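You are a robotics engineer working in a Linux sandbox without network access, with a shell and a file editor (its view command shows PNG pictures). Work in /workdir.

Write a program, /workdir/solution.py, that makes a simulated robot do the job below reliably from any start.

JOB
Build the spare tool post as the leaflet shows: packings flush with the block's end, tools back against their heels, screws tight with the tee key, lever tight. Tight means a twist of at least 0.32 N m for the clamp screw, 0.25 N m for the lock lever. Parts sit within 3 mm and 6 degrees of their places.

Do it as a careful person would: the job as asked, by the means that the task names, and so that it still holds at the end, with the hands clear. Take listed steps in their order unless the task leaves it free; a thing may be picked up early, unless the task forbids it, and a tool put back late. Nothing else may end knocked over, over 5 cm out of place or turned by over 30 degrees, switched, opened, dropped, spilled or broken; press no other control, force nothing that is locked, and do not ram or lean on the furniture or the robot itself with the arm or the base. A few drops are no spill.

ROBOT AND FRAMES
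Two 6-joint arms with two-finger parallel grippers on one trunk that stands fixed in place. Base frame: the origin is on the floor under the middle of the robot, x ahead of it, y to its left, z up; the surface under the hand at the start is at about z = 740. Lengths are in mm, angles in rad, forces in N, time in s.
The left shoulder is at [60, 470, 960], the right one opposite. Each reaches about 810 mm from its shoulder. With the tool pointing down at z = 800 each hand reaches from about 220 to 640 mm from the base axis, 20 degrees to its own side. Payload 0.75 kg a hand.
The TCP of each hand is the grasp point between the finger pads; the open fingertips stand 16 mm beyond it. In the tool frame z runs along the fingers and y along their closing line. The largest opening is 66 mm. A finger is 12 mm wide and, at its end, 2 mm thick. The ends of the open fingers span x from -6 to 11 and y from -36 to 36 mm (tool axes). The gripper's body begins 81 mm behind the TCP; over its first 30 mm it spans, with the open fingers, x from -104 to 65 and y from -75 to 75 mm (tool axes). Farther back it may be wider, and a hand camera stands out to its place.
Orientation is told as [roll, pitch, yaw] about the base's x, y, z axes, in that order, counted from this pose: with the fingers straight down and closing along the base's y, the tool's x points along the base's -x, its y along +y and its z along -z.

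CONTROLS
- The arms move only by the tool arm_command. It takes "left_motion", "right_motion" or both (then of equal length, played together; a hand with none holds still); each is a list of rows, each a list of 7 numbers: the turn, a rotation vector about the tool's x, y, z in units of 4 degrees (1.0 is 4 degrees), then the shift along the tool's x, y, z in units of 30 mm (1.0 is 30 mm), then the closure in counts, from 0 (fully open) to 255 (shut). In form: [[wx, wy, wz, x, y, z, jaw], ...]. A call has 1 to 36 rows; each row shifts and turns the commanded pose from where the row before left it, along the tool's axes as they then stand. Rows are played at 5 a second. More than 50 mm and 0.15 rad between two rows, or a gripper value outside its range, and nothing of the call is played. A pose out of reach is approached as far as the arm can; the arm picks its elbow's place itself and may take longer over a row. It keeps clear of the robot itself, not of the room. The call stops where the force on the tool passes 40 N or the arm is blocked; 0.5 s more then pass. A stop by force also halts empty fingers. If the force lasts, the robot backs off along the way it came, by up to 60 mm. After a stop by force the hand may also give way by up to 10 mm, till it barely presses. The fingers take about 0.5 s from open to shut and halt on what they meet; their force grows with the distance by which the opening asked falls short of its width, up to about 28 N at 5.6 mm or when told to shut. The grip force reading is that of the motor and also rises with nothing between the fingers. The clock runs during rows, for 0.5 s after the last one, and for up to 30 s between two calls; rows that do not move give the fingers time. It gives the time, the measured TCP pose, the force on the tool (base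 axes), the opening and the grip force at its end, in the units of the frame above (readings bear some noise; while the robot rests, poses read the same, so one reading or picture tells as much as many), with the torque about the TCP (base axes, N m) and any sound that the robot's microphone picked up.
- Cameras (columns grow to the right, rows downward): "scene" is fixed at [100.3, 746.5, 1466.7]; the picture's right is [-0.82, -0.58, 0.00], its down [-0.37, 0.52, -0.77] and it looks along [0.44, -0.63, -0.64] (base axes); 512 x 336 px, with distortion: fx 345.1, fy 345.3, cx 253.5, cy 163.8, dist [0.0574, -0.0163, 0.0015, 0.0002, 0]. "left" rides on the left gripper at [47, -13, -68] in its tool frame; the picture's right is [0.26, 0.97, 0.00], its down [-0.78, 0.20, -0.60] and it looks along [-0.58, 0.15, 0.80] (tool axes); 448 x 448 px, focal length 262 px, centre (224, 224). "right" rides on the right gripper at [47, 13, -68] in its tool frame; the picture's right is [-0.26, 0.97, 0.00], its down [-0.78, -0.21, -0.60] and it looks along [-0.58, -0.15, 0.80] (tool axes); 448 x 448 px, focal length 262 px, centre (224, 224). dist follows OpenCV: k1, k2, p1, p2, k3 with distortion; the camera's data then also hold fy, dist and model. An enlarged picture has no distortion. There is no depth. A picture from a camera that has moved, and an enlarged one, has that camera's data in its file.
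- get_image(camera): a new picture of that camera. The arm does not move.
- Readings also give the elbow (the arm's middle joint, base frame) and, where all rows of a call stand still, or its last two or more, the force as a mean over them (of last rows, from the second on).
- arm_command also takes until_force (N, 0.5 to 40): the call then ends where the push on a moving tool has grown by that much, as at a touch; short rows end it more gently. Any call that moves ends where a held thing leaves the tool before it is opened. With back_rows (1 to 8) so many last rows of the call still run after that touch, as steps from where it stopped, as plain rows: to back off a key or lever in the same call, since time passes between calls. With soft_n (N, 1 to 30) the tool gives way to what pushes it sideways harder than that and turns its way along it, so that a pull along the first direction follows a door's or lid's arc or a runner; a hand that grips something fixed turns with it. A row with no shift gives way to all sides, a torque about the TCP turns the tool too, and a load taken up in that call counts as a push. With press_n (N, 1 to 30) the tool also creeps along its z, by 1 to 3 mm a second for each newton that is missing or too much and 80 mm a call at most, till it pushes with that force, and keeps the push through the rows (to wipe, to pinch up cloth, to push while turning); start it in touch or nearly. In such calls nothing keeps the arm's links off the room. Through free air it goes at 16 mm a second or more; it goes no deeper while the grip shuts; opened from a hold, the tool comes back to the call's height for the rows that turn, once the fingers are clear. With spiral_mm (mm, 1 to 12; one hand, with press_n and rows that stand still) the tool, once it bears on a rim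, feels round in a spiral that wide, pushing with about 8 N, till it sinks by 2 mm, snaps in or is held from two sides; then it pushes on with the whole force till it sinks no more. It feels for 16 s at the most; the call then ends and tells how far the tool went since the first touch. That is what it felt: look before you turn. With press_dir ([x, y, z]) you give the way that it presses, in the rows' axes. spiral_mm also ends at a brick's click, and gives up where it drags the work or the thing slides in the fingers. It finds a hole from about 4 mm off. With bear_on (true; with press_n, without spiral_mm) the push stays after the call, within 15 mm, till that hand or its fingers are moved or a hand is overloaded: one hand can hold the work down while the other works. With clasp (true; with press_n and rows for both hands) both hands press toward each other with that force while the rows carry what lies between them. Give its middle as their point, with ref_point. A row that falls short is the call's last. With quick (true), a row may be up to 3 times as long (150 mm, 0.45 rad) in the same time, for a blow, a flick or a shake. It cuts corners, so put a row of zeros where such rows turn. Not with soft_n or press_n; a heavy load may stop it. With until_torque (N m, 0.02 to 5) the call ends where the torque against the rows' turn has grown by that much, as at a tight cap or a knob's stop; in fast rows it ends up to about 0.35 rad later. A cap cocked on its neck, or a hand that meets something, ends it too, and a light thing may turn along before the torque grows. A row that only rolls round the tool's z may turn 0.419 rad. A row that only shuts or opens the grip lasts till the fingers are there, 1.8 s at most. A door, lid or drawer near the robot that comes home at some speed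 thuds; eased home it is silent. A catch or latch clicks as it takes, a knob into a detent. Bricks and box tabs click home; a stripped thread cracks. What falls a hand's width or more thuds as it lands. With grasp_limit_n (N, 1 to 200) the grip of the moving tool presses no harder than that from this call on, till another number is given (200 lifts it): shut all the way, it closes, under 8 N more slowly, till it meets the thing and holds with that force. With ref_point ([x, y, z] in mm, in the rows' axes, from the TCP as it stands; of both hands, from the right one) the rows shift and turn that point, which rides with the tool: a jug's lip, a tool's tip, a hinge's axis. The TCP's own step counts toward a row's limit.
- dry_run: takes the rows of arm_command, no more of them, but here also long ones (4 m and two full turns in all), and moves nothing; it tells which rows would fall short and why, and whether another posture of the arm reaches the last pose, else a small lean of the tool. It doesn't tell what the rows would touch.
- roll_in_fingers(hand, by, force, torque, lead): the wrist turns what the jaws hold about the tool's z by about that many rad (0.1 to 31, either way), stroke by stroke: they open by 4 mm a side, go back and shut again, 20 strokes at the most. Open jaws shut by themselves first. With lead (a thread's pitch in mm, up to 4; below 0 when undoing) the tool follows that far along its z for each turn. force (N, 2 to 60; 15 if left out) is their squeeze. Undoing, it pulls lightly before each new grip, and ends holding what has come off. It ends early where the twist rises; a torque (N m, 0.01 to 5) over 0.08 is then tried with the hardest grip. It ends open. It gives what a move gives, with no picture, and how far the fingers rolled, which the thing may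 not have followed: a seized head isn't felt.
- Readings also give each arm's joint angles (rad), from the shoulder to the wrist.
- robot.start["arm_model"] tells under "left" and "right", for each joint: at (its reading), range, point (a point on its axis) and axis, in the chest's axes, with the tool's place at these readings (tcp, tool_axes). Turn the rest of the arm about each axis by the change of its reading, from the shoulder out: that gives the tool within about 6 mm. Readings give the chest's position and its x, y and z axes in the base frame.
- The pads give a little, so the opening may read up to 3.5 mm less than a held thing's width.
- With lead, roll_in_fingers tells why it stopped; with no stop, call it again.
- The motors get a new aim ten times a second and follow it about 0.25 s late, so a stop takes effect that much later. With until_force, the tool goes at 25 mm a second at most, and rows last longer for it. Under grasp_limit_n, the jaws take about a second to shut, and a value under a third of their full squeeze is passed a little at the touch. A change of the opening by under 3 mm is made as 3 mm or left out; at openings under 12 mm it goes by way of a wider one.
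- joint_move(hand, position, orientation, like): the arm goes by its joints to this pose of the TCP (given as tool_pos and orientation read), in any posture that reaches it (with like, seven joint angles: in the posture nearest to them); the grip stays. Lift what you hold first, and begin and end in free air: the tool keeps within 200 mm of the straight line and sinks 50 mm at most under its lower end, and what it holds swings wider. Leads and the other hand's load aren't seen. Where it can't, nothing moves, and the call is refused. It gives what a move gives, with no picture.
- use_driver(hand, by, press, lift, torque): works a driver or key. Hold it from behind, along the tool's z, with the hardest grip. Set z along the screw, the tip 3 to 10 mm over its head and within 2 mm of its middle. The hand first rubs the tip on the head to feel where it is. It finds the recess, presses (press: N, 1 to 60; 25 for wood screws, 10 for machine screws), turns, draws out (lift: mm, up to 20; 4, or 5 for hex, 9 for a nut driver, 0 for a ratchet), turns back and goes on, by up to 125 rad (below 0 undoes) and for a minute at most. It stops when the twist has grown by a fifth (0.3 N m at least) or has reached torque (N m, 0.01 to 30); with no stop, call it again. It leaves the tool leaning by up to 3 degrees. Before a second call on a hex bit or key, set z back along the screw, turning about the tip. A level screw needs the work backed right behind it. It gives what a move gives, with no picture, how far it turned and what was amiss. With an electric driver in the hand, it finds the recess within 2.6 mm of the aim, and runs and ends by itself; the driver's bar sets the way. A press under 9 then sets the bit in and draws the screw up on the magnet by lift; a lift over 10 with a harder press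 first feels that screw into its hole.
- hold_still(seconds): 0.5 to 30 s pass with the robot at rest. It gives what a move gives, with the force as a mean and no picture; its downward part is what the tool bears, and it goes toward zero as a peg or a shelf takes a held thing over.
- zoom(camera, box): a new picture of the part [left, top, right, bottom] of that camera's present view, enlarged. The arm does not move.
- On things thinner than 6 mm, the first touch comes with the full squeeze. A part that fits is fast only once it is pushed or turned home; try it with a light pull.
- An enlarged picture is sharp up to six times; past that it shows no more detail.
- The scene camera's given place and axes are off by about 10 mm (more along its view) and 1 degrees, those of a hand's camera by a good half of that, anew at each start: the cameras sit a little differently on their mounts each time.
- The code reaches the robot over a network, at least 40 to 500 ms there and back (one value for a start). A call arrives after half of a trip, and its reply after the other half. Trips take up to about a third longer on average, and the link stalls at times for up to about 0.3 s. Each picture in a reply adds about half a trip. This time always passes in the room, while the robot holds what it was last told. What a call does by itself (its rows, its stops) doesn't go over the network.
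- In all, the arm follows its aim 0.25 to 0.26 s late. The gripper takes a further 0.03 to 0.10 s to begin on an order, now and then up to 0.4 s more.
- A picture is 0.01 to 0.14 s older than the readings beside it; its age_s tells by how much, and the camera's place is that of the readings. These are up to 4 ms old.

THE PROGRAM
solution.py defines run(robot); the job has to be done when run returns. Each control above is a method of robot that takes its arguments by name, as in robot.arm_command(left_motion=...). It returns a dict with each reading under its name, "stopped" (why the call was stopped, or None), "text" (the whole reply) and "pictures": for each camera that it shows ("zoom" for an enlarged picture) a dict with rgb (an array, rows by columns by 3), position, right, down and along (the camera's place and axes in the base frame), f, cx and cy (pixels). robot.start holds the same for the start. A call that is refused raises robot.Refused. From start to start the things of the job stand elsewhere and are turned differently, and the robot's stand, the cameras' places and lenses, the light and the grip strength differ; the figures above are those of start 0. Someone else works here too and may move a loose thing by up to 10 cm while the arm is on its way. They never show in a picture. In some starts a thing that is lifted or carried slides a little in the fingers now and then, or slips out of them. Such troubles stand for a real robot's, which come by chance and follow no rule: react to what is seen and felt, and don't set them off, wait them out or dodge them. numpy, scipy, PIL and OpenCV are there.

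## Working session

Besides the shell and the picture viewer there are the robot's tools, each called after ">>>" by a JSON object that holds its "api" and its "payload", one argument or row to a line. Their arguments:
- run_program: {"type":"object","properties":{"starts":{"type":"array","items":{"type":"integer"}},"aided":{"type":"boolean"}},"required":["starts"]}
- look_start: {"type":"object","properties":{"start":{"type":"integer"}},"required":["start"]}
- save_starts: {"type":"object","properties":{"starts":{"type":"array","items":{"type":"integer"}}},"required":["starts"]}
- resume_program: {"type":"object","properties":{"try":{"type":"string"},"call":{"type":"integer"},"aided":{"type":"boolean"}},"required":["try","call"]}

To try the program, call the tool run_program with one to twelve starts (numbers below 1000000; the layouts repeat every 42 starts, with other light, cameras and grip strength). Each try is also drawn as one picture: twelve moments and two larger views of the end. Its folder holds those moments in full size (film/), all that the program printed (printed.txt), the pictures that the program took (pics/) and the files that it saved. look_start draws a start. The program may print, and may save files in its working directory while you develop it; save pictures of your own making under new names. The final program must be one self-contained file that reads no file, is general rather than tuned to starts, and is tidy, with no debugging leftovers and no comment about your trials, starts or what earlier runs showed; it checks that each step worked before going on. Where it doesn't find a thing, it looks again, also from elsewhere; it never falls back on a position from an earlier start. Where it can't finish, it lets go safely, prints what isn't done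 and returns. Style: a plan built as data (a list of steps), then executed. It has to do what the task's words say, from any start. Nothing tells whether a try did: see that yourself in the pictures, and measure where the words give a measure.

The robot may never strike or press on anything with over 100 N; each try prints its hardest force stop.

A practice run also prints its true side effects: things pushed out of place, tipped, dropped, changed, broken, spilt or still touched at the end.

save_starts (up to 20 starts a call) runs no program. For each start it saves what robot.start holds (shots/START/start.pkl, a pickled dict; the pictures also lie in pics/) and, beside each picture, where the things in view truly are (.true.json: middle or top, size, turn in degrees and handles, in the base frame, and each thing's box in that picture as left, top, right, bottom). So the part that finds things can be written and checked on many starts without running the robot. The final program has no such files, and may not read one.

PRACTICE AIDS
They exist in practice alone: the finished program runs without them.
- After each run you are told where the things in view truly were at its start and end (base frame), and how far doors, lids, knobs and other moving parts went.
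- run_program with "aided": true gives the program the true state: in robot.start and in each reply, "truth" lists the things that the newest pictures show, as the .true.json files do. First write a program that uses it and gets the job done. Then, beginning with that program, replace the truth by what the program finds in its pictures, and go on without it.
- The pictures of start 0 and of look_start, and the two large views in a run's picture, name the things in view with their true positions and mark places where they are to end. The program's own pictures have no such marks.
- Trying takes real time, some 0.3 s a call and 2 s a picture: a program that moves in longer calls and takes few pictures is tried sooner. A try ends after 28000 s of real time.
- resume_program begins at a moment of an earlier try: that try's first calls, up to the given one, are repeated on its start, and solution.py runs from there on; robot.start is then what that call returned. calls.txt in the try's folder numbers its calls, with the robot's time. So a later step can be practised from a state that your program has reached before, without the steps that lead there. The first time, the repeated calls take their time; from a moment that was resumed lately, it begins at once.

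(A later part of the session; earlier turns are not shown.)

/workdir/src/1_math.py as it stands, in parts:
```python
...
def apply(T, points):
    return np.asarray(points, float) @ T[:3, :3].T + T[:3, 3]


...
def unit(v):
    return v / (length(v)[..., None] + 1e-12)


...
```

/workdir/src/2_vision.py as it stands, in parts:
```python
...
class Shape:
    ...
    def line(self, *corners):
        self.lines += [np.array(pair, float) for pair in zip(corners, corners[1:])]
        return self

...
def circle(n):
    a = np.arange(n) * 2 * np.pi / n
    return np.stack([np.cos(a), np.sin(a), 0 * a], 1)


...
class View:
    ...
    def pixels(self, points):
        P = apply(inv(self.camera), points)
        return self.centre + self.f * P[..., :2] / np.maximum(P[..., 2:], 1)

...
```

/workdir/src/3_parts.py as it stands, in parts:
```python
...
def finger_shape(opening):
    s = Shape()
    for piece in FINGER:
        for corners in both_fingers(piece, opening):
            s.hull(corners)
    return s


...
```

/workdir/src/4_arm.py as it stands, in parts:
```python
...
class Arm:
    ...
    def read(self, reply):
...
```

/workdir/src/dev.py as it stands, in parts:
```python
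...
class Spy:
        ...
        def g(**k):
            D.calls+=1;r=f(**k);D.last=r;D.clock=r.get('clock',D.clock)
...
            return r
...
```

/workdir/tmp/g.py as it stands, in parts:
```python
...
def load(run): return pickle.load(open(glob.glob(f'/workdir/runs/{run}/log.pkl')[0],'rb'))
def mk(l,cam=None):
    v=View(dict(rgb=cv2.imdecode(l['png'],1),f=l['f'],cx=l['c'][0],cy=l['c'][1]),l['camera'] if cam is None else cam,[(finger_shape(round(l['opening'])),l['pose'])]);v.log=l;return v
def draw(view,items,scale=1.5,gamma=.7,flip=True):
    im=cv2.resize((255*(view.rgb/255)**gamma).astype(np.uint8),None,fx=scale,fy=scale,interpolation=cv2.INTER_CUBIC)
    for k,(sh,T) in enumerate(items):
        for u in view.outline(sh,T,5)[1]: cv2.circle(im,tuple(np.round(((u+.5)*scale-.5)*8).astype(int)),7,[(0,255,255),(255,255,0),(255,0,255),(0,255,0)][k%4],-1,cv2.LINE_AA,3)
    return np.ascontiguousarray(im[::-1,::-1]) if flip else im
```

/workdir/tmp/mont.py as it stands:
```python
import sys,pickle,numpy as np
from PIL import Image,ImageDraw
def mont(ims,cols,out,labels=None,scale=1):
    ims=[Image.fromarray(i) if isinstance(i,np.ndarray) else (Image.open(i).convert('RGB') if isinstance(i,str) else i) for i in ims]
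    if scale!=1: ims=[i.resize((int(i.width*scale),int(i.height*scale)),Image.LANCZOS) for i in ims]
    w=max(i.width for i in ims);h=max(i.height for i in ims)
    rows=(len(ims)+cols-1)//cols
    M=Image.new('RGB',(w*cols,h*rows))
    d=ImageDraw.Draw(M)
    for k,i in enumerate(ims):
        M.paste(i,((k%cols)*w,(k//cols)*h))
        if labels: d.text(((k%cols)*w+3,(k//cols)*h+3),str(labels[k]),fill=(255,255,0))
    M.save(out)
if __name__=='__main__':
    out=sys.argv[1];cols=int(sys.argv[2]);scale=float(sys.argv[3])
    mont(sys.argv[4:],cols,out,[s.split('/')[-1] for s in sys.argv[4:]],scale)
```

```bash
cd /workdir && cat src/5_cell.py src/dev.py exp/x1.py tmp/g.py
```

```text
# ---------------------------------------------------------------- the work cell

@dataclass(eq=False)
class Thing:
    kind: str
    pose: np.ndarray
    fitted: bool = False
    in_hand: np.ndarray = field(default_factory=lambda: np.eye(4))

    @property
    def shape(self):
        return SHAPES[self.kind]

    @property
    def middle(self):
        return apply(self.pose, self.shape.middle)


class Cell:
    """The two arms, and what is known of the things round them."""

    def __init__(self, robot):
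        self.robot = robot
        self.arms = [Arm(robot, side) for side in SIDES]
        self.slide, self.things, self.sightings = None, [], []

    def other(self, arm):
        return self.arms[arm is self.arms[0]]

    def standing(self, *but):
        """All the things that are in no hand."""
        return [t for t in self.things if t not in but and all(t is not arm.held for arm in self.arms)]

    def obstacles(self, *but):
        return np.concatenate([apply(t.pose, t.shape.skin[0]) for t in self.standing(*but)] + [np.zeros((1, 3))])

    def view(self, arm, points=None, but=(), margin=1.25):
        """A picture from a hand, with everything but the given things as blockers."""
        view = arm.view(points, margin)
        other = self.other(arm)
        view.blockers.append((gripper_shape(round(other.opening)), other.pose))
        view.blockers += [(t.shape, t.pose) for t in self.standing(*but)]
        view.blockers += [(a.held.shape, a.pose @ a.held.in_hand) for a in self.arms if a.held and a.held not in but]
        return view

    # ---- moving about

    def home(self, arm):
        return pose(tool_axes(0.15 * SIDES[arm.side]), shoulder(arm.side) + [300, 50 * SIDES[arm.side], 60])

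    def apart(self, arm, q):
        """The distance between the hands and forearms, with this arm at the joint angles q."""
        other = self.other(arm)
        mine, theirs = (np.concatenate([np.linspace(a, b, 6) for a, b in zip(L[2:, :3, 3], L[3:, :3, 3])])
                        for L in (links(arm.side, q), links(other.side, other.q)))
        return length(mine[:, None] - theirs).min()

    def free_way(self, arm, goal):
        """Joint readings from here to the goal, over whatever stands in between."""
        points, opening = self.obstacles(), max(arm.opening, OPEN * (1 - arm.jaw / 255))

        def gap_at(q):
            T = arm.true_pose(q)
            load = room(arm.held.shape, T @ arm.held.in_hand, points) if arm.held else np.inf
            return min(load, room(gripper_shape(round(opening)), T, points))

        needs = [min(22, gap_at(q) - 2) for q in (arm.q, goal)]
        for rise in (0, 40, 80, 130, 190, 260):
            floor = min(forward(arm.side, q)[2, 3] for q in (arm.q, goal))
            tops = [q - np.eye(6)[1] * max(0, floor + rise - forward(arm.side, q)[2, 3]) / abs(leverage(arm.side, q)[1])
                    for q in (arm.q, goal)]
            way = joint_line(arm.side, arm.q, *tops, goal)
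            if all(gap_at(q) > min(22, needs[0] + 2 * k, needs[1] + 2 * (len(way) - 1 - k)) for k, q in enumerate(way)):
                return way
        raise Trouble(f'the {arm.side} arm has no free way')

    def travel(self, arm, T):
        way = self.free_way(arm, arm.joints(T))
        if min(self.apart(arm, q) for q in way) < 190:
            other = self.other(arm)
            other.follow(self.free_way(other, other.joints(self.home(other))))
        arm.follow(way)

    # ---- calibration

    def find_fingers(self, arm):
        """Measures where the camera sits from the fingers in its pictures."""
        arm.wake(pose(tool_axes(0.2 * SIDES[arm.side], 0.9), shoulder(arm.side) + [370, 110 * SIDES[arm.side], 140]))
        for _ in range(3):
            view = arm.view()
            view.camera, view.blockers, outline = arm.lens, [], finger_outline(arm.opening)
            starts = [view.slid(outline, at(*arm.lens[:3, 2] * depth), 40) for depth in range(-12, 13, 4)]
            fit = max((refine(outline, T, belief(0.5, 5), [view], pivot=arm.lens[:3, 3]) for T in starts),
                      key=lambda f: f.score)
            if fit.score > 0.45:
                arm.lens = inv(fit.pose) @ arm.lens
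                return
            arm.glide(arm.pose @ ry(-0.25))
        raise Trouble(f'the {arm.side} camera does not show its fingers')

    def find_slide(self, arm):
        """Looks for the green plate of the slide and returns the picture's best fit."""
        for x, y in ((480, 0), (480, 130), (480, -130), (600, 0), (380, 0)):
            T = arm.looking(np.array([x, y, TABLE]), 370, arm.azimuth((x, y)) / 2, 0.15)
            if arm.leeway(T) < 0:
                continue
            self.travel(arm, T)
            view, shape, fits = arm.view(), SHAPES['slide'], []
            for dx, dy in itertools.product((-70, 70), (-80, 20, 120)):
                start = view.slid(shape, at(x + dx, y + dy, TABLE + SLIDE_HEIGHT), 60, level=True)
                start = view.slid(shape, start, 16, level=True)
                fits.append(refine(shape, start, belief(4, 20), [view]))
            fit = max(fits, key=lambda f: f.score * min(f.points, 100))
            if fit.score > 0.55 and fit.points > 60:
                return view, fit
        raise Trouble('the slide is not found')

    def note_slide(self, view, fit):
        """Adds a sighting of the slide, and solves for its place and the errors of both arms."""
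        spread = np.linalg.inv(fit.information + belief(20, 100)) + np.linalg.inv(belief(0.05, 0.25))
        weight = np.linalg.cholesky(np.linalg.inv(spread)).T
        self.sightings.append((view.arm, view.q, view.arm.lens @ inv(view.camera) @ fit.pose, weight))
        spreads = np.array([1.5 * DEG] * 6 + [0.3 * DEG] * 2 + [0.25 * DEG] * 3 + [1.0] * 3)

        def residuals(x):
            errors = dict(zip(self.arms, x[4:].reshape(2, -1) * spreads))
            slide = at(x[0], x[1], TABLE + SLIDE_HEIGHT + x[2]) @ rz(x[3] * DEG)
            seen = [w @ gap(arm.true_pose(q, errors[arm]) @ T, slide) for arm, q, T, w in self.sightings]
            return np.concatenate(seen + [[x[2] / 0.3, x[3] / 10], x[4:]])

        x = np.concatenate([fit.pose[:2, 3], [0, 0]] + [arm.errors / spreads for arm in self.arms])
        x = least_squares(residuals, x, loss='soft_l1', f_scale=2.0, max_nfev=12).x
        for arm, errors in zip(self.arms, x[4:].reshape(2, -1) * spreads):
            arm.errors = errors
        if self.slide is None:
            self.slide = Thing('slide', np.eye(4), fitted=True)
            self.things.append(self.slide)
        self.slide.pose = at(x[0], x[1], TABLE + SLIDE_HEIGHT + x[2]) @ rz(x[3] * DEG)

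    def calibrate(self, arm):
        self.note_slide(*self.find_slide(arm))
        shape, centre = self.slide.shape, apply(self.slide.pose, (0, -20, 15))
        for swing, tilt, roll, distance in ((0, 10, 0, 270), (-35, 15, 0, 260), (0, 0, -50, 270), (0, 0, 50, 270),
                                            (40, 15, 0, 260), (25, 35, 0, 230), (0, 45, 0, 300), (-25, 35, 0, 230),
                                            (0, 20, 0, 210)):
            poses = [arm.looking(centre, distance, arm.azimuth(centre) + swing * DEG, (tilt + more) * DEG, roll * DEG)
                     for more in (0, 10, 20)]
            poses = [T for T in poses if arm.leeway(T) > 0.05 and T[2, 3] > TABLE + 150]
            if poses:
                self.travel(arm, poses[0])
                view = self.view(arm, but=[self.slide])
                start = view.slid(shape, self.slide.pose, 30)
                fit = refine(shape, start, belief(2, 8), [view])
                if fit.score > 0.5:
                    self.note_slide(view, fit)
        if sum(sighting[0] is arm for sighting in self.sightings) < 4:
            raise Trouble(f'the {arm.side} arm could not be calibrated')
        self.travel(arm, self.home(arm))

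    def survey(self, arm):
        """Pictures of this arm's half of the table."""
        views = []
        for x, y in ((300, 420), (480, 440), (660, 420), (660, 190), (480, 200), (300, 180), (330, 0)):
            spot = np.array([x, -y * SIDES[arm.side], TABLE])
            poses = [arm.looking(spot, 310, arm.azimuth(spot), tilt * DEG, pixel=(0, -0.42)) for tilt in (0, 10, 20, 30)]
            self.travel(arm, next(T for T in poses if arm.leeway(T) > 0.05))
            views.append(self.view(arm))
        self.travel(arm, self.home(arm))
        return views


def room(shape, T, points):
    """The gap that a shape at T leaves to the table and to the points."""
    corners = apply(T, shape.corners)
    near = ((points > corners.min(0) - 25) & (points < corners.max(0) + 25)).all(1)
    return shape.distance(apply(inv(T), points[near])).min(initial=min(25, corners[:, 2].min() - TABLE))


def joint_line(side, *corners):
    """Joint angles on straight lines between the corners, in steps that make a row."""
    way = []
    for a, b in zip(corners, corners[1:]):
        speed = jacobian(side, (a + b) / 2) @ (b - a)
        n = int(np.ceil(max(length(speed[3:]) / 28, length(speed[:3]) / 0.11, abs(b - a).max() / 0.13)))
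        way += [a + (b - a) * k / n for k in range(1, n + 1)]
    return way or [corners[-1]]


import pickle,time,sys,os,traceback
np.set_printoptions(precision=2,suppress=True,linewidth=200)
class Dev: pass
D=Dev();D.views=[];D.tag='';D.calls=0;D.truth={};D.moves=[];D.t0=time.time();D.clock=0
class Spy:
    Refused=None
    def __init__(s,r): s.r=r;s.start=r.start;s.Refused=r.Refused
    def __getattr__(s,n):
        f=getattr(s.r,n)
        def g(**k):
            D.calls+=1;r=f(**k);D.last=r;D.clock=r.get('clock',D.clock)
            if r.get('stopped'): say('   !!',n,r['stopped'])
            if 'sound' in r.get('text','').lower() or 'heard' in r.get('text','').lower(): say('   SOUND',[l for l in r['text'].split('\n') if 'sound' in l.lower() or 'heard' in l.lower()])
            return r
        return g
_view=Arm.view
def _v(self,*a,**k):
    v=_view(self,*a,**k);v.log=dict(png=cv2.imencode('.png',v.rgb)[1],f=v.f,c=v.centre+.5,camera=v.camera.copy(),tag=D.tag,call=D.calls,side=self.side,q=self.q.copy(),pose=self.pose,opening=self.opening,truth=D.last.get('truth'),fits=[],lens=self.lens.copy());D.views.append(v.log);return v
Arm.view=_v
_refine=refine
def kind_of(sh): return next((k for k,v in SHAPES.items() if v is sh),None)
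def refine(shape,start,prior,views,*a,**k):
    f=_refine(shape,start,prior,views,*a,**k)
    for v in views:
        if hasattr(v,'log'): v.log['fits'].append((kind_of(shape),f.pose,f.score,f.points,start,v.camera.copy()))
    return f
def P(T): return f"[{T[0,3]:.1f} {T[1,3]:.1f} {T[2,3]:.1f} | "+' '.join(f'{a:.1f}' for a in Rotation.from_matrix(T[:3,:3]).as_euler('xyz',degrees=True))+']'
def G(A,B): g=gap(A,B);return f"(rot {g[:3]/DEG} mm {g[3:]})"
D.out=None
def say(*a):
    if D.out is None: D.out=open('log.txt','w')
    print(f'{D.calls:4d} {D.clock:5.0f}s',*a,file=D.out,flush=True)
def dump():
    pickle.dump(D.views,open('log.pkl','wb'));pickle.dump(D.moves,open('moves.pkl','wb'));say('real',round(time.time()-D.t0),'cpu',round(time.process_time()))
def state_of(c):
    T=c.things;ix=lambda t:None if t is None else T.index(t)
    return dict(things=[dict(t.__dict__) for t in T],arms=[{**{k:v for k,v in a.__dict__.items() if k not in('robot','reply','held')},'held':ix(a.held)} for a in c.arms],extra={k:v for k,v in c.__dict__.items() if k not in('robot','arms','slide','things','sightings','watch')})
def keep(c,name):
    pickle.dump(dict(state_of(c),call=D.calls),open(f'state_{name}.pkl','wb'));say('== kept',name)
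def restore(robot,s):
    c=Cell.__new__(Cell);c.robot=robot;c.things=[Thing(**t) for t in s['things']];c.slide=c.things[0];c.sightings=[];c.arms=[];c.__dict__.update(s['extra'])
    for a in s['arms']:
        A=Arm.__new__(Arm);A.__dict__.update(a);A.robot=robot;A.held=None if a['held'] is None else c.things[a['held']];c.arms.append(A)
    D.calls=s['call'];return c
def run(robot):
    robot=Spy(robot)
    try: experiment(robot)
    except Exception: say(traceback.format_exc())
    dump()

_follow=Arm.follow
def _f(self,path,*a,**k):
    q0=self.q.copy();lead=self.lead.copy();band=self.band.copy()
    try: _follow(self,path,*a,**k)
    finally: D.moves.append(dict(side=self.side,tag=D.tag,call=D.calls,q0=q0,path=np.array(path),q=self.q.copy(),lead=lead,band=band,cmd=inverse(self.side,self.command),W=np.r_[self.reply[self.side+'_ft_torque'],self.reply[self.side+'_contact_force']]))
Arm.follow=_f
def experiment(robot):
    c=Cell(robot)
    print(os.getcwd(),os.path.exists('/workdir/NOTES.md'))
    for a in c.arms:
        D.tag='fingers';l=a.lens;c.find_fingers(a);say(a.side,G(a.lens,l),max(f[2] for f in D.views[-1]['fits']));c.travel(a,c.home(a))
    for a in c.arms:
        D.tag='calib';c.calibrate(a);say(a.side,P(c.slide.pose),len(c.sightings))
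    for a in c.arms: say(a.side,a.errors/np.r_[[DEG]*11,1,1,1],a.lead*1000,a.band*1000)
    R=np.array([gap(a.true_pose(q)@T,c.slide.pose) for a,q,T,w in c.sightings]);say('resid',R.std(0)/np.r_[[DEG]*3,1,1,1])
    for a in c.arms:
        D.tag='survey';c.survey(a)
    keep(c,'survey')
    rng=np.random.default_rng(0)
    for a in c.arms:
        for k in range(4):
            p=apply(c.slide.pose,(0,0,150))+rng.normal(0,15,3)
            Ts=[pose(tool_axes(a.azimuth(p)+rng.normal(0,.15),t*DEG),p) for t in range(10,70,10)];T=next(T for T in Ts if a.leeway(T)>.15)
            c.travel(a,T);e1=gap(a.pose,T)[3:];n=D.calls;a.settle(T);e2=gap(a.pose@at(*TIP),T@at(*TIP))[3:];n=D.calls-n
            T=at(z=-25)@T;a.glide(T,step=6);e3=gap(a.pose,T)[3:]
            say(a.side,'travel',e1,'settle',n,e2,'down',e3,a.reply[a.side+'_contact_force'])
            a.glide(at(z=30)@T)
        c.travel(a,c.home(a))
import sys,glob;sys.path.insert(0,'/workdir/tmp')
exec(''.join(open(f).read() for f in sorted(glob.glob('/workdir/src/[0-9]_*.py'))))
import pickle
from mont import mont
np.set_printoptions(precision=2,suppress=True,linewidth=200)
def P(T): return f"[{T[0,3]:.1f} {T[1,3]:.1f} {T[2,3]:.1f} | "+' '.join(f'{a:.1f}' for a in Rotation.from_matrix(T[:3,:3]).as_euler('xyz',degrees=True))+']'
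def load(run): return pickle.load(open(glob.glob(f'/workdir/runs/{run}/log.pkl')[0],'rb'))
def mk(l,cam=None):
    v=View(dict(rgb=cv2.imdecode(l['png'],1),f=l['f'],cx=l['c'][0],cy=l['c'][1]),l['camera'] if cam is None else cam,[(finger_shape(round(l['opening'])),l['pose'])]);v.log=l;return v
def draw(view,items,scale=1.5,gamma=.7,flip=True):
    im=cv2.resize((255*(view.rgb/255)**gamma).astype(np.uint8),None,fx=scale,fy=scale,interpolation=cv2.INTER_CUBIC)
    for k,(sh,T) in enumerate(items):
        for u in view.outline(sh,T,5)[1]: cv2.circle(im,tuple(np.round(((u+.5)*scale-.5)*8).astype(int)),7,[(0,255,255),(255,255,0),(255,0,255),(0,255,0)][k%4],-1,cv2.LINE_AA,3)
    return np.ascontiguousarray(im[::-1,::-1]) if flip else im
```

```bash
cd /workdir && ls; ls runs runs/013_start0 tmp exp; cat shots/0/pics/*scene.true.json | head -c 5000
```

```text
build.sh
exp
pics
runs
shots
solution.py
src
start0
tmp
exp:
base.py
e1.py
e2.py
e3.py
e4.py
e5.py
vis.py
x1.py
x2.py
x3.py

runs:
002_start0
003_start0
004_start0
005_start0
006_start0
007_start0
008_start0
009_start0
010_start0
011_start0
011_start1
011_start2
011_start3
012_start0
012_start1
012_start2
013_start0
013_start1
013_start2
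013_start3
014_start0
015_start1
016_start1

runs/013_start0:
calls.txt
film
film.png
log.pkl
moves.pkl
pics
printed.txt
solution.py
state_survey.pkl

tmp:
ba1.py
cal.py
f_arm.py
f_fing.py
f_fing2.py
f_fr.py
f_link.py
f_parts.py
f_slide.py
g.py
geo.py
h.py
kin.py
m.png
m1.png
m2.png
mont.py
sl.py
slide.pkl
{"time_s": 0.0, "things": [{"name": "bronze pivot sleeve", "centre": [442.0, 23.0, 764.0], "size": [18.0, 18.0, 48.0], "yaw": 88.0, "tilt": 0, "foot_top_z": [740.0, 788.0], "box": [305, 177, 312, 193]}, {"name": "seating ring", "centre": [723.0, 318.0, 744.0], "size": [54.0, 54.0, 8.0], "yaw": 32.0, "tilt": 0, "foot_top_z": [740.0, 748.0], "box": [161, 202, 181, 217]}, {"name": "slotted tool block", "centre": [529.0, 233.0, 761.0], "size": [56.0, 52.0, 42.0], "yaw": 90.0, "tilt": 0, "foot_top_z": [740.0, 782.0], "box": [228, 201, 257, 232]}, {"name": "heeled packing", "centre": [431.0, 447.0, 748.0], "size": [12.0, 78.0, 17.0], "yaw": -113.0, "tilt": 0, "foot_top_z": [740.0, 757.0], "box": [210, 284, 230, 316]}, {"name": "green lathe tool", "centre": [679.0, 426.0, 746.0], "size": [12.0, 96.0, 12.0], "yaw": -100.0, "tilt": 0, "foot_top_z": [740.0, 752.0], "box": [139, 230, 164, 255]}, {"name": "heeled packing", "centre": [402.0, 303.0, 748.0], "size": [12.0, 78.0, 17.0], "yaw": 177.0, "tilt": 0, "foot_top_z": [740.0, 757.0], "box": [255, 249, 278, 273]}, {"name": "green lathe tool", "centre": [540.0, 388.0, 746.0], "size": [12.0, 96.0, 12.0], "yaw": -107.0, "tilt": 0, "foot_top_z": [740.0, 752.0], "box": [189, 244, 214, 273]}, {"name": "tall post collar", "centre": [542.0, -382.0, 754.0], "size": [24.0, 24.0, 28.0], "yaw": 34.0, "tilt": 0, "foot_top_z": [740.0, 768.0], "box": [336, 115, 341, 124]}, {"name": "brass thrust washer", "centre": [659.0, -107.0, 762.0], "size":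 [28.0, 28.0, 5.0], "yaw": -126.0, "tilt": 0, "foot_top_z": [760.0, 765.0], "box": [267, 138, 274, 144]}, {"name": "clamp screw", "centre": [412.0, -49.0, 745.0], "size": [13.0, 13.0, 30.0], "yaw": -64.0, "tilt": 81, "foot_top_z": [737.0, 754.0], "box": [326, 178, 331, 185]}, {"name": "clamp screw", "centre": [546.0, -171.0, 745.0], "size": [13.0, 13.0, 30.0], "yaw": -115.0, "tilt": 81, "foot_top_z": [735.0, 755.0]}, {"name": "clamp screw", "centre": [367.0, -268.0, 745.0], "size": [13.0, 13.0, 30.0], "yaw": 87.0, "tilt": 81, "foot_top_z": [735.0, 755.0], "box": [364, 149, 374, 153]}, {"name": "clamp screw", "centre": [370.0, -354.0, 745.0], "size": [13.0, 13.0, 30.0], "yaw": 96.0, "tilt": 81, "foot_top_z": [737.0, 754.0], "box": [375, 136, 380, 142]}, {"name": "lock lever", "centre": [650.0, -264.0, 751.0], "size": [30.0, 83.0, 44.0], "yaw": -16.0, "tilt": 90, "foot_top_z": [730.0, 772.0], "box": [285, 122, 308, 131]}, {"name": "screw block", "centre": [450.0, -280.0, 751.0], "size": [170.0, 44.0, 22.0], "yaw": -90.0, "tilt": 0, "foot_top_z": [740.0, 762.0], "box": [331, 127, 364, 156]}, {"name": "washer peg", "centre": [659.0, -107.0, 752.0], "size": [44.0, 44.0, 24.0], "yaw": -126.0, "tilt": 0, "foot_top_z": [740.0, 764.0], "box": [264, 140, 280, 151]}]}
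```

View /workdir/start0/pics/000_scene.png

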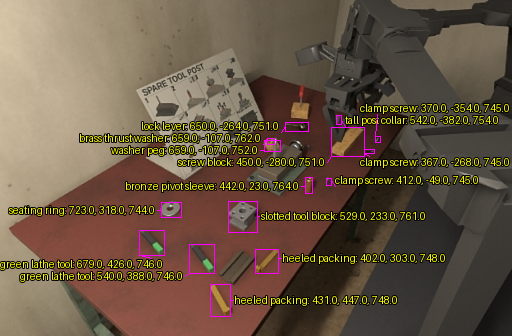

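```bash
cd /workdir && cat tmp/mont.py && cat > tmp/v1.py <<'E'
exec(open('/workdir/tmp/g.py').read())
L=[l for l in load(sys.argv[1]) if l['tag']=='survey']
mont([draw(mk(l),[],scale=.9,gamma=.8) for l in L],5,'/workdir/tmp/m.png')
E
python tmp/v1.py 013_start1
```

```text
import sys,pickle,numpy as np
from PIL import Image,ImageDraw
def mont(ims,cols,out,labels=None,scale=1):
    ims=[Image.fromarray(i) if isinstance(i,np.ndarray) else (Image.open(i).convert('RGB') if isinstance(i,str) else i) for i in ims]
    if scale!=1: ims=[i.resize((int(i.width*scale),int(i.height*scale)),Image.LANCZOS) for i in ims]
    w=max(i.width for i in ims);h=max(i.height for i in ims)
    rows=(len(ims)+cols-1)//cols
    M=Image.new('RGB',(w*cols,h*rows))
    d=ImageDraw.Draw(M)
    for k,i in enumerate(ims):
        M.paste(i,((k%cols)*w,(k//cols)*h))
        if labels: d.text(((k%cols)*w+3,(k//cols)*h+3),str(labels[k]),fill=(255,255,0))
    M.save(out)
if __name__=='__main__':
    out=sys.argv[1];cols=int(sys.argv[2]);scale=float(sys.argv[3])
    mont(sys.argv[4:],cols,out,[s.split('/')[-1] for s in sys.argv[4:]],scale)
```

View /workdir/tmp/m.png

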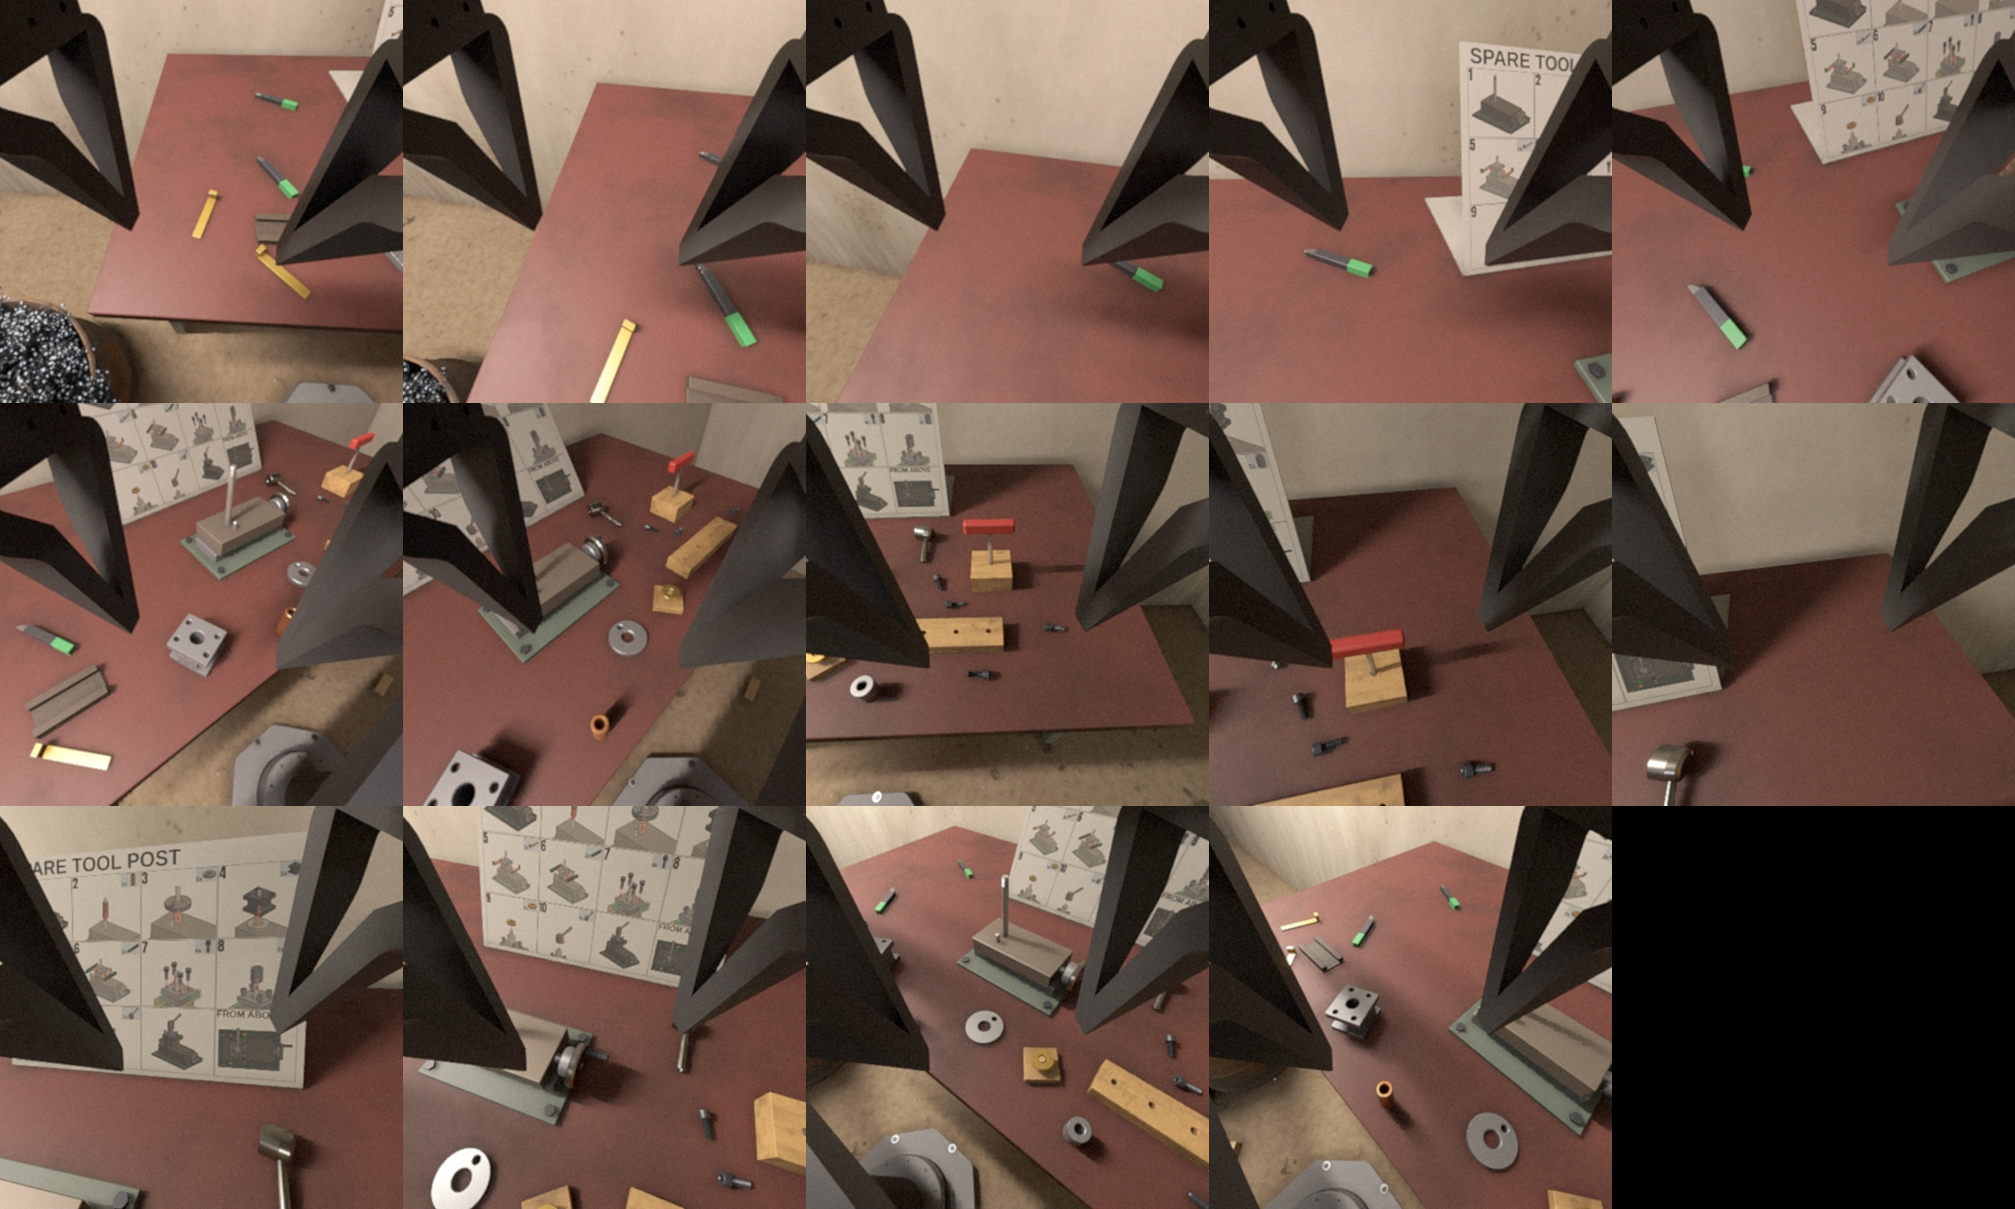

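```bash
cd /workdir && cat > tmp/st.py <<'E'
import json,glob,numpy as np,cv2,collections
S=collections.defaultdict(list)
for n in range(20):
    seen=set()
    for f in glob.glob(f'shots/{n}/pics/*.true.json'):
        for t in json.load(open(f))['things']:
            k=(t['name'],tuple(t['centre']))
            if k not in seen: seen.add(k);S[t['name']].append((n,*t['centre'],t.get('yaw'),t.get('tilt')))
im=np.full((700,1300,3),255,np.uint8)
cols=[(255,0,0),(0,150,0),(0,0,255),(200,150,0),(0,170,170),(170,0,170),(0,0,0),(120,120,120),(255,120,120),(120,255,120),(120,120,255),(150,80,0),(80,0,150),(0,80,150),(200,200,0),(9,9,9)]
for i,(k,v) in enumerate(S.items()):
    a=np.array(v,float);print(k,len(v),'x',a[:,1].min(),a[:,1].max(),'y',a[:,2].min(),a[:,2].max(),'z',sorted(collections.Counter(a[:,3].astype(int).tolist()).items()),'tilt',sorted(collections.Counter(a[:,5].astype(int).tolist()).items()))
    for r in a: cv2.putText(im,k.split()[-1][:2],(int(650-r[2])-8,int(900-r[1])+4),0,.45,cols[i],1)
for x in range(300,900,100): cv2.line(im,(0,900-x),(1300,900-x),(220,220,220));cv2.putText(im,str(x),(0,900-x),0,.4,(0,0,0))
for y in range(-600,700,100): cv2.line(im,(650-y,0),(650-y,700),(220,220,220));cv2.putText(im,str(y),(650-y,690),0,.4,(0,0,0))
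cv2.imwrite('tmp/m.png',im[:,:,::-1])
E
python tmp/st.py
```

```text
bronze pivot sleeve 20 x 280.0 667.0 y -220.0 498.0 z [(764, 20)] tilt [(0, 20)]
seating ring 20 x 229.0 723.0 y -138.0 341.0 z [(744, 20)] tilt [(0, 20)]
slotted tool block 20 x 235.0 615.0 y 17.0 279.0 z [(761, 20)] tilt [(0, 20)]
heeled packing 40 x 220.0 469.0 y 167.0 574.0 z [(748, 28), (751, 2), (752, 1), (756, 3), (758, 3), (759, 1), (761, 1), (762, 1)] tilt [(0, 30), (5, 1), (13, 1), (14, 2), (16, 1), (19, 2), (26, 1), (27, 1), (91, 1)]
green lathe tool 40 x 327.0 738.0 y 192.0 551.0 z [(746, 40)] tilt [(0, 40)]
tall post collar 20 x 306.0 595.0 y -392.0 201.0 z [(754, 20)] tilt [(0, 20)]
brass thrust washer 20 x 311.0 659.0 y -314.0 -73.0 z [(762, 20)] tilt [(0, 20)]
clamp screw 78 x 222.0 548.0 y -531.0 76.0 z [(745, 77), (761, 1)] tilt [(0, 1), (81, 77)]
lock lever 20 x 493.0 693.0 y -381.0 -86.0 z [(751, 18), (762, 2)] tilt [(0, 2), (90, 18)]
screw block 18 x 300.0 450.0 y -380.0 -180.0 z [(751, 18)] tilt [(0, 18)]
washer peg 14 x 311.0 659.0 y -314.0 -95.0 z [(752, 14)] tilt [(0, 14)]
packing rest 7 x 300.0 484.0 y 260.0 506.0 z [(747, 7)] tilt [(0, 7)]
red tee key 2 x 532.0 537.0 y -332.0 -321.0 z [(799, 2)] tilt [(0, 2)]
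tool post leaflet 1 x 656.0 656.0 y 27.0 27.0 z [(873, 1)] tilt [(0, 1)]
```

View /workdir/tmp/m.png

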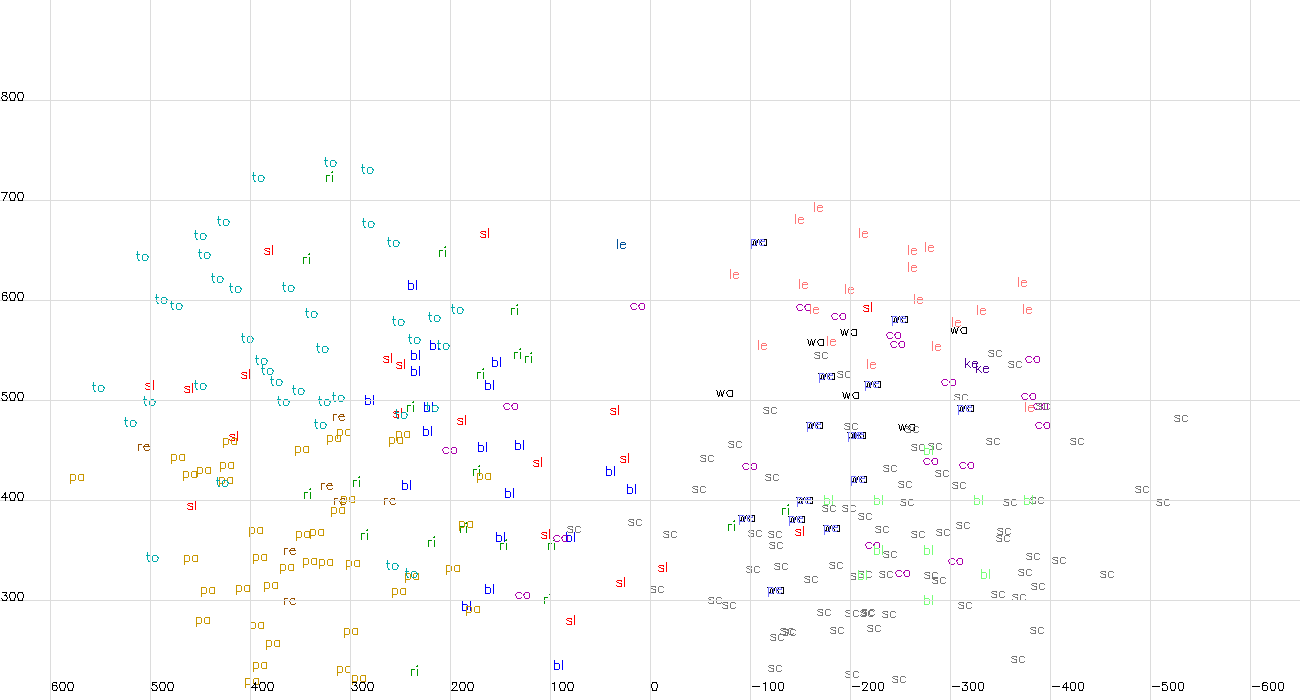

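```bash
cd /workdir && grep -h -A8 leaflet shots/*/pics/*.true.json | python -c "
import sys,re
print(re.findall(r'\{\"name\": \"(?:tool post leaflet|red tee key|washer peg)[^}]*\}',sys.stdin.read()))"; cat > tmp/v2.py <<'E'
exec(open('/workdir/tmp/g.py').read())
ims=[]
for run in sys.argv[1:]:
    L=[l for l in load(run) if l['tag']=='survey']
    s=pickle.load(open(glob.glob(f'/workdir/runs/{run}/state_survey.pkl')[0],'rb'));c=s['things'][0]['pose'][:3,3];print(run,c)
    xs=c[0]+np.arange(450,-330,-2.);ys=c[1]+np.arange(700,-800,-2.)
    Pn=np.stack(np.broadcast_arrays(xs[:,None],ys[None],742.),-1).reshape(-1,3)
    out=np.zeros((len(Pn),3),np.uint8);best=np.full(len(Pn),-1e9)
    for l in L:
        v=mk(l);m=np.full((448,448),255,np.uint8)
        for h,_ in finger_shape(66).solids: cv2.fillConvexPoly(m,cv2.convexHull(v.pixels(apply(l['pose'],h.points)).astype(np.int32)),0)
        m=cv2.erode(m,np.ones((15,15)))
        u=v.pixels(Pn).round().astype(int);ok=((u>=0)&(u<448)).all(1)&((Pn-v.camera[:3,3])@v.camera[:3,2]>20);u=np.clip(u,0,447);ok&=m[u[:,1],u[:,0]]>0
        q=-unit(Pn-v.camera[:3,3])[:,2];ok&=q>best;best[ok]=q[ok];out[ok]=v.rgb[u[ok,1],u[ok,0]]
    im=out.reshape(len(xs),len(ys),3).copy()
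    for k in range(-700,800,100): cv2.circle(im,(int((700-k)/2),225),1,(0,255,255),-1);cv2.circle(im,(350,int((450-k)/2)),1,(0,255,255),-1)
    ims.append(im)
mont(ims,2,'/workdir/tmp/m.png')
E
python tmp/v2.py 013_start0 013_start1 013_start2 013_start3
```

```text
['{"name": "washer peg", "centre": [422.0, -207.0, 752.0], "size": [44.0, 44.0, 24.0], "yaw": -70.0, "tilt": 0, "foot_top_z": [740.0, 764.0]}', '{"name": "tool post leaflet", "centre": [656.0, 27.0, 873.0], "size": [420.0, 193.0, 265.0], "yaw": -89.0, "tilt": 0, "foot_top_z": [740.0, 1005.0], "box": [0, 157, 165, 368]}', '{"name": "washer peg", "centre": [422.0, -207.0, 752.0], "size": [44.0, 44.0, 24.0], "yaw": -70.0, "tilt": 0, "foot_top_z": [740.0, 764.0], "box": [87, 161, 133, 196]}', '{"name": "tool post leaflet", "centre": [656.0, 27.0, 873.0], "size": [420.0, 193.0, 265.0], "yaw": -89.0, "tilt": 0, "foot_top_z": [740.0, 1005.0], "box": [163, 219, 448, 448]}', '{"name": "washer peg", "centre": [422.0, -207.0, 752.0], "size": [44.0, 44.0, 24.0], "yaw": -70.0, "tilt": 0, "foot_top_z": [740.0, 764.0], "box": [306, 197, 322, 211]}', '{"name": "tool post leaflet", "centre": [656.0, 27.0, 873.0], "size": [420.0, 193.0, 265.0], "yaw": -89.0, "tilt": 0, "foot_top_z": [740.0, 1005.0], "box": [290, 67, 384, 187]}']
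013_start0 [554.05  32.87 793.58]
013_start1 [505.84 -24.24 793.55]
013_start2 [460.39  81.97 793.51]
013_start3 [511.75 128.26 793.61]
```

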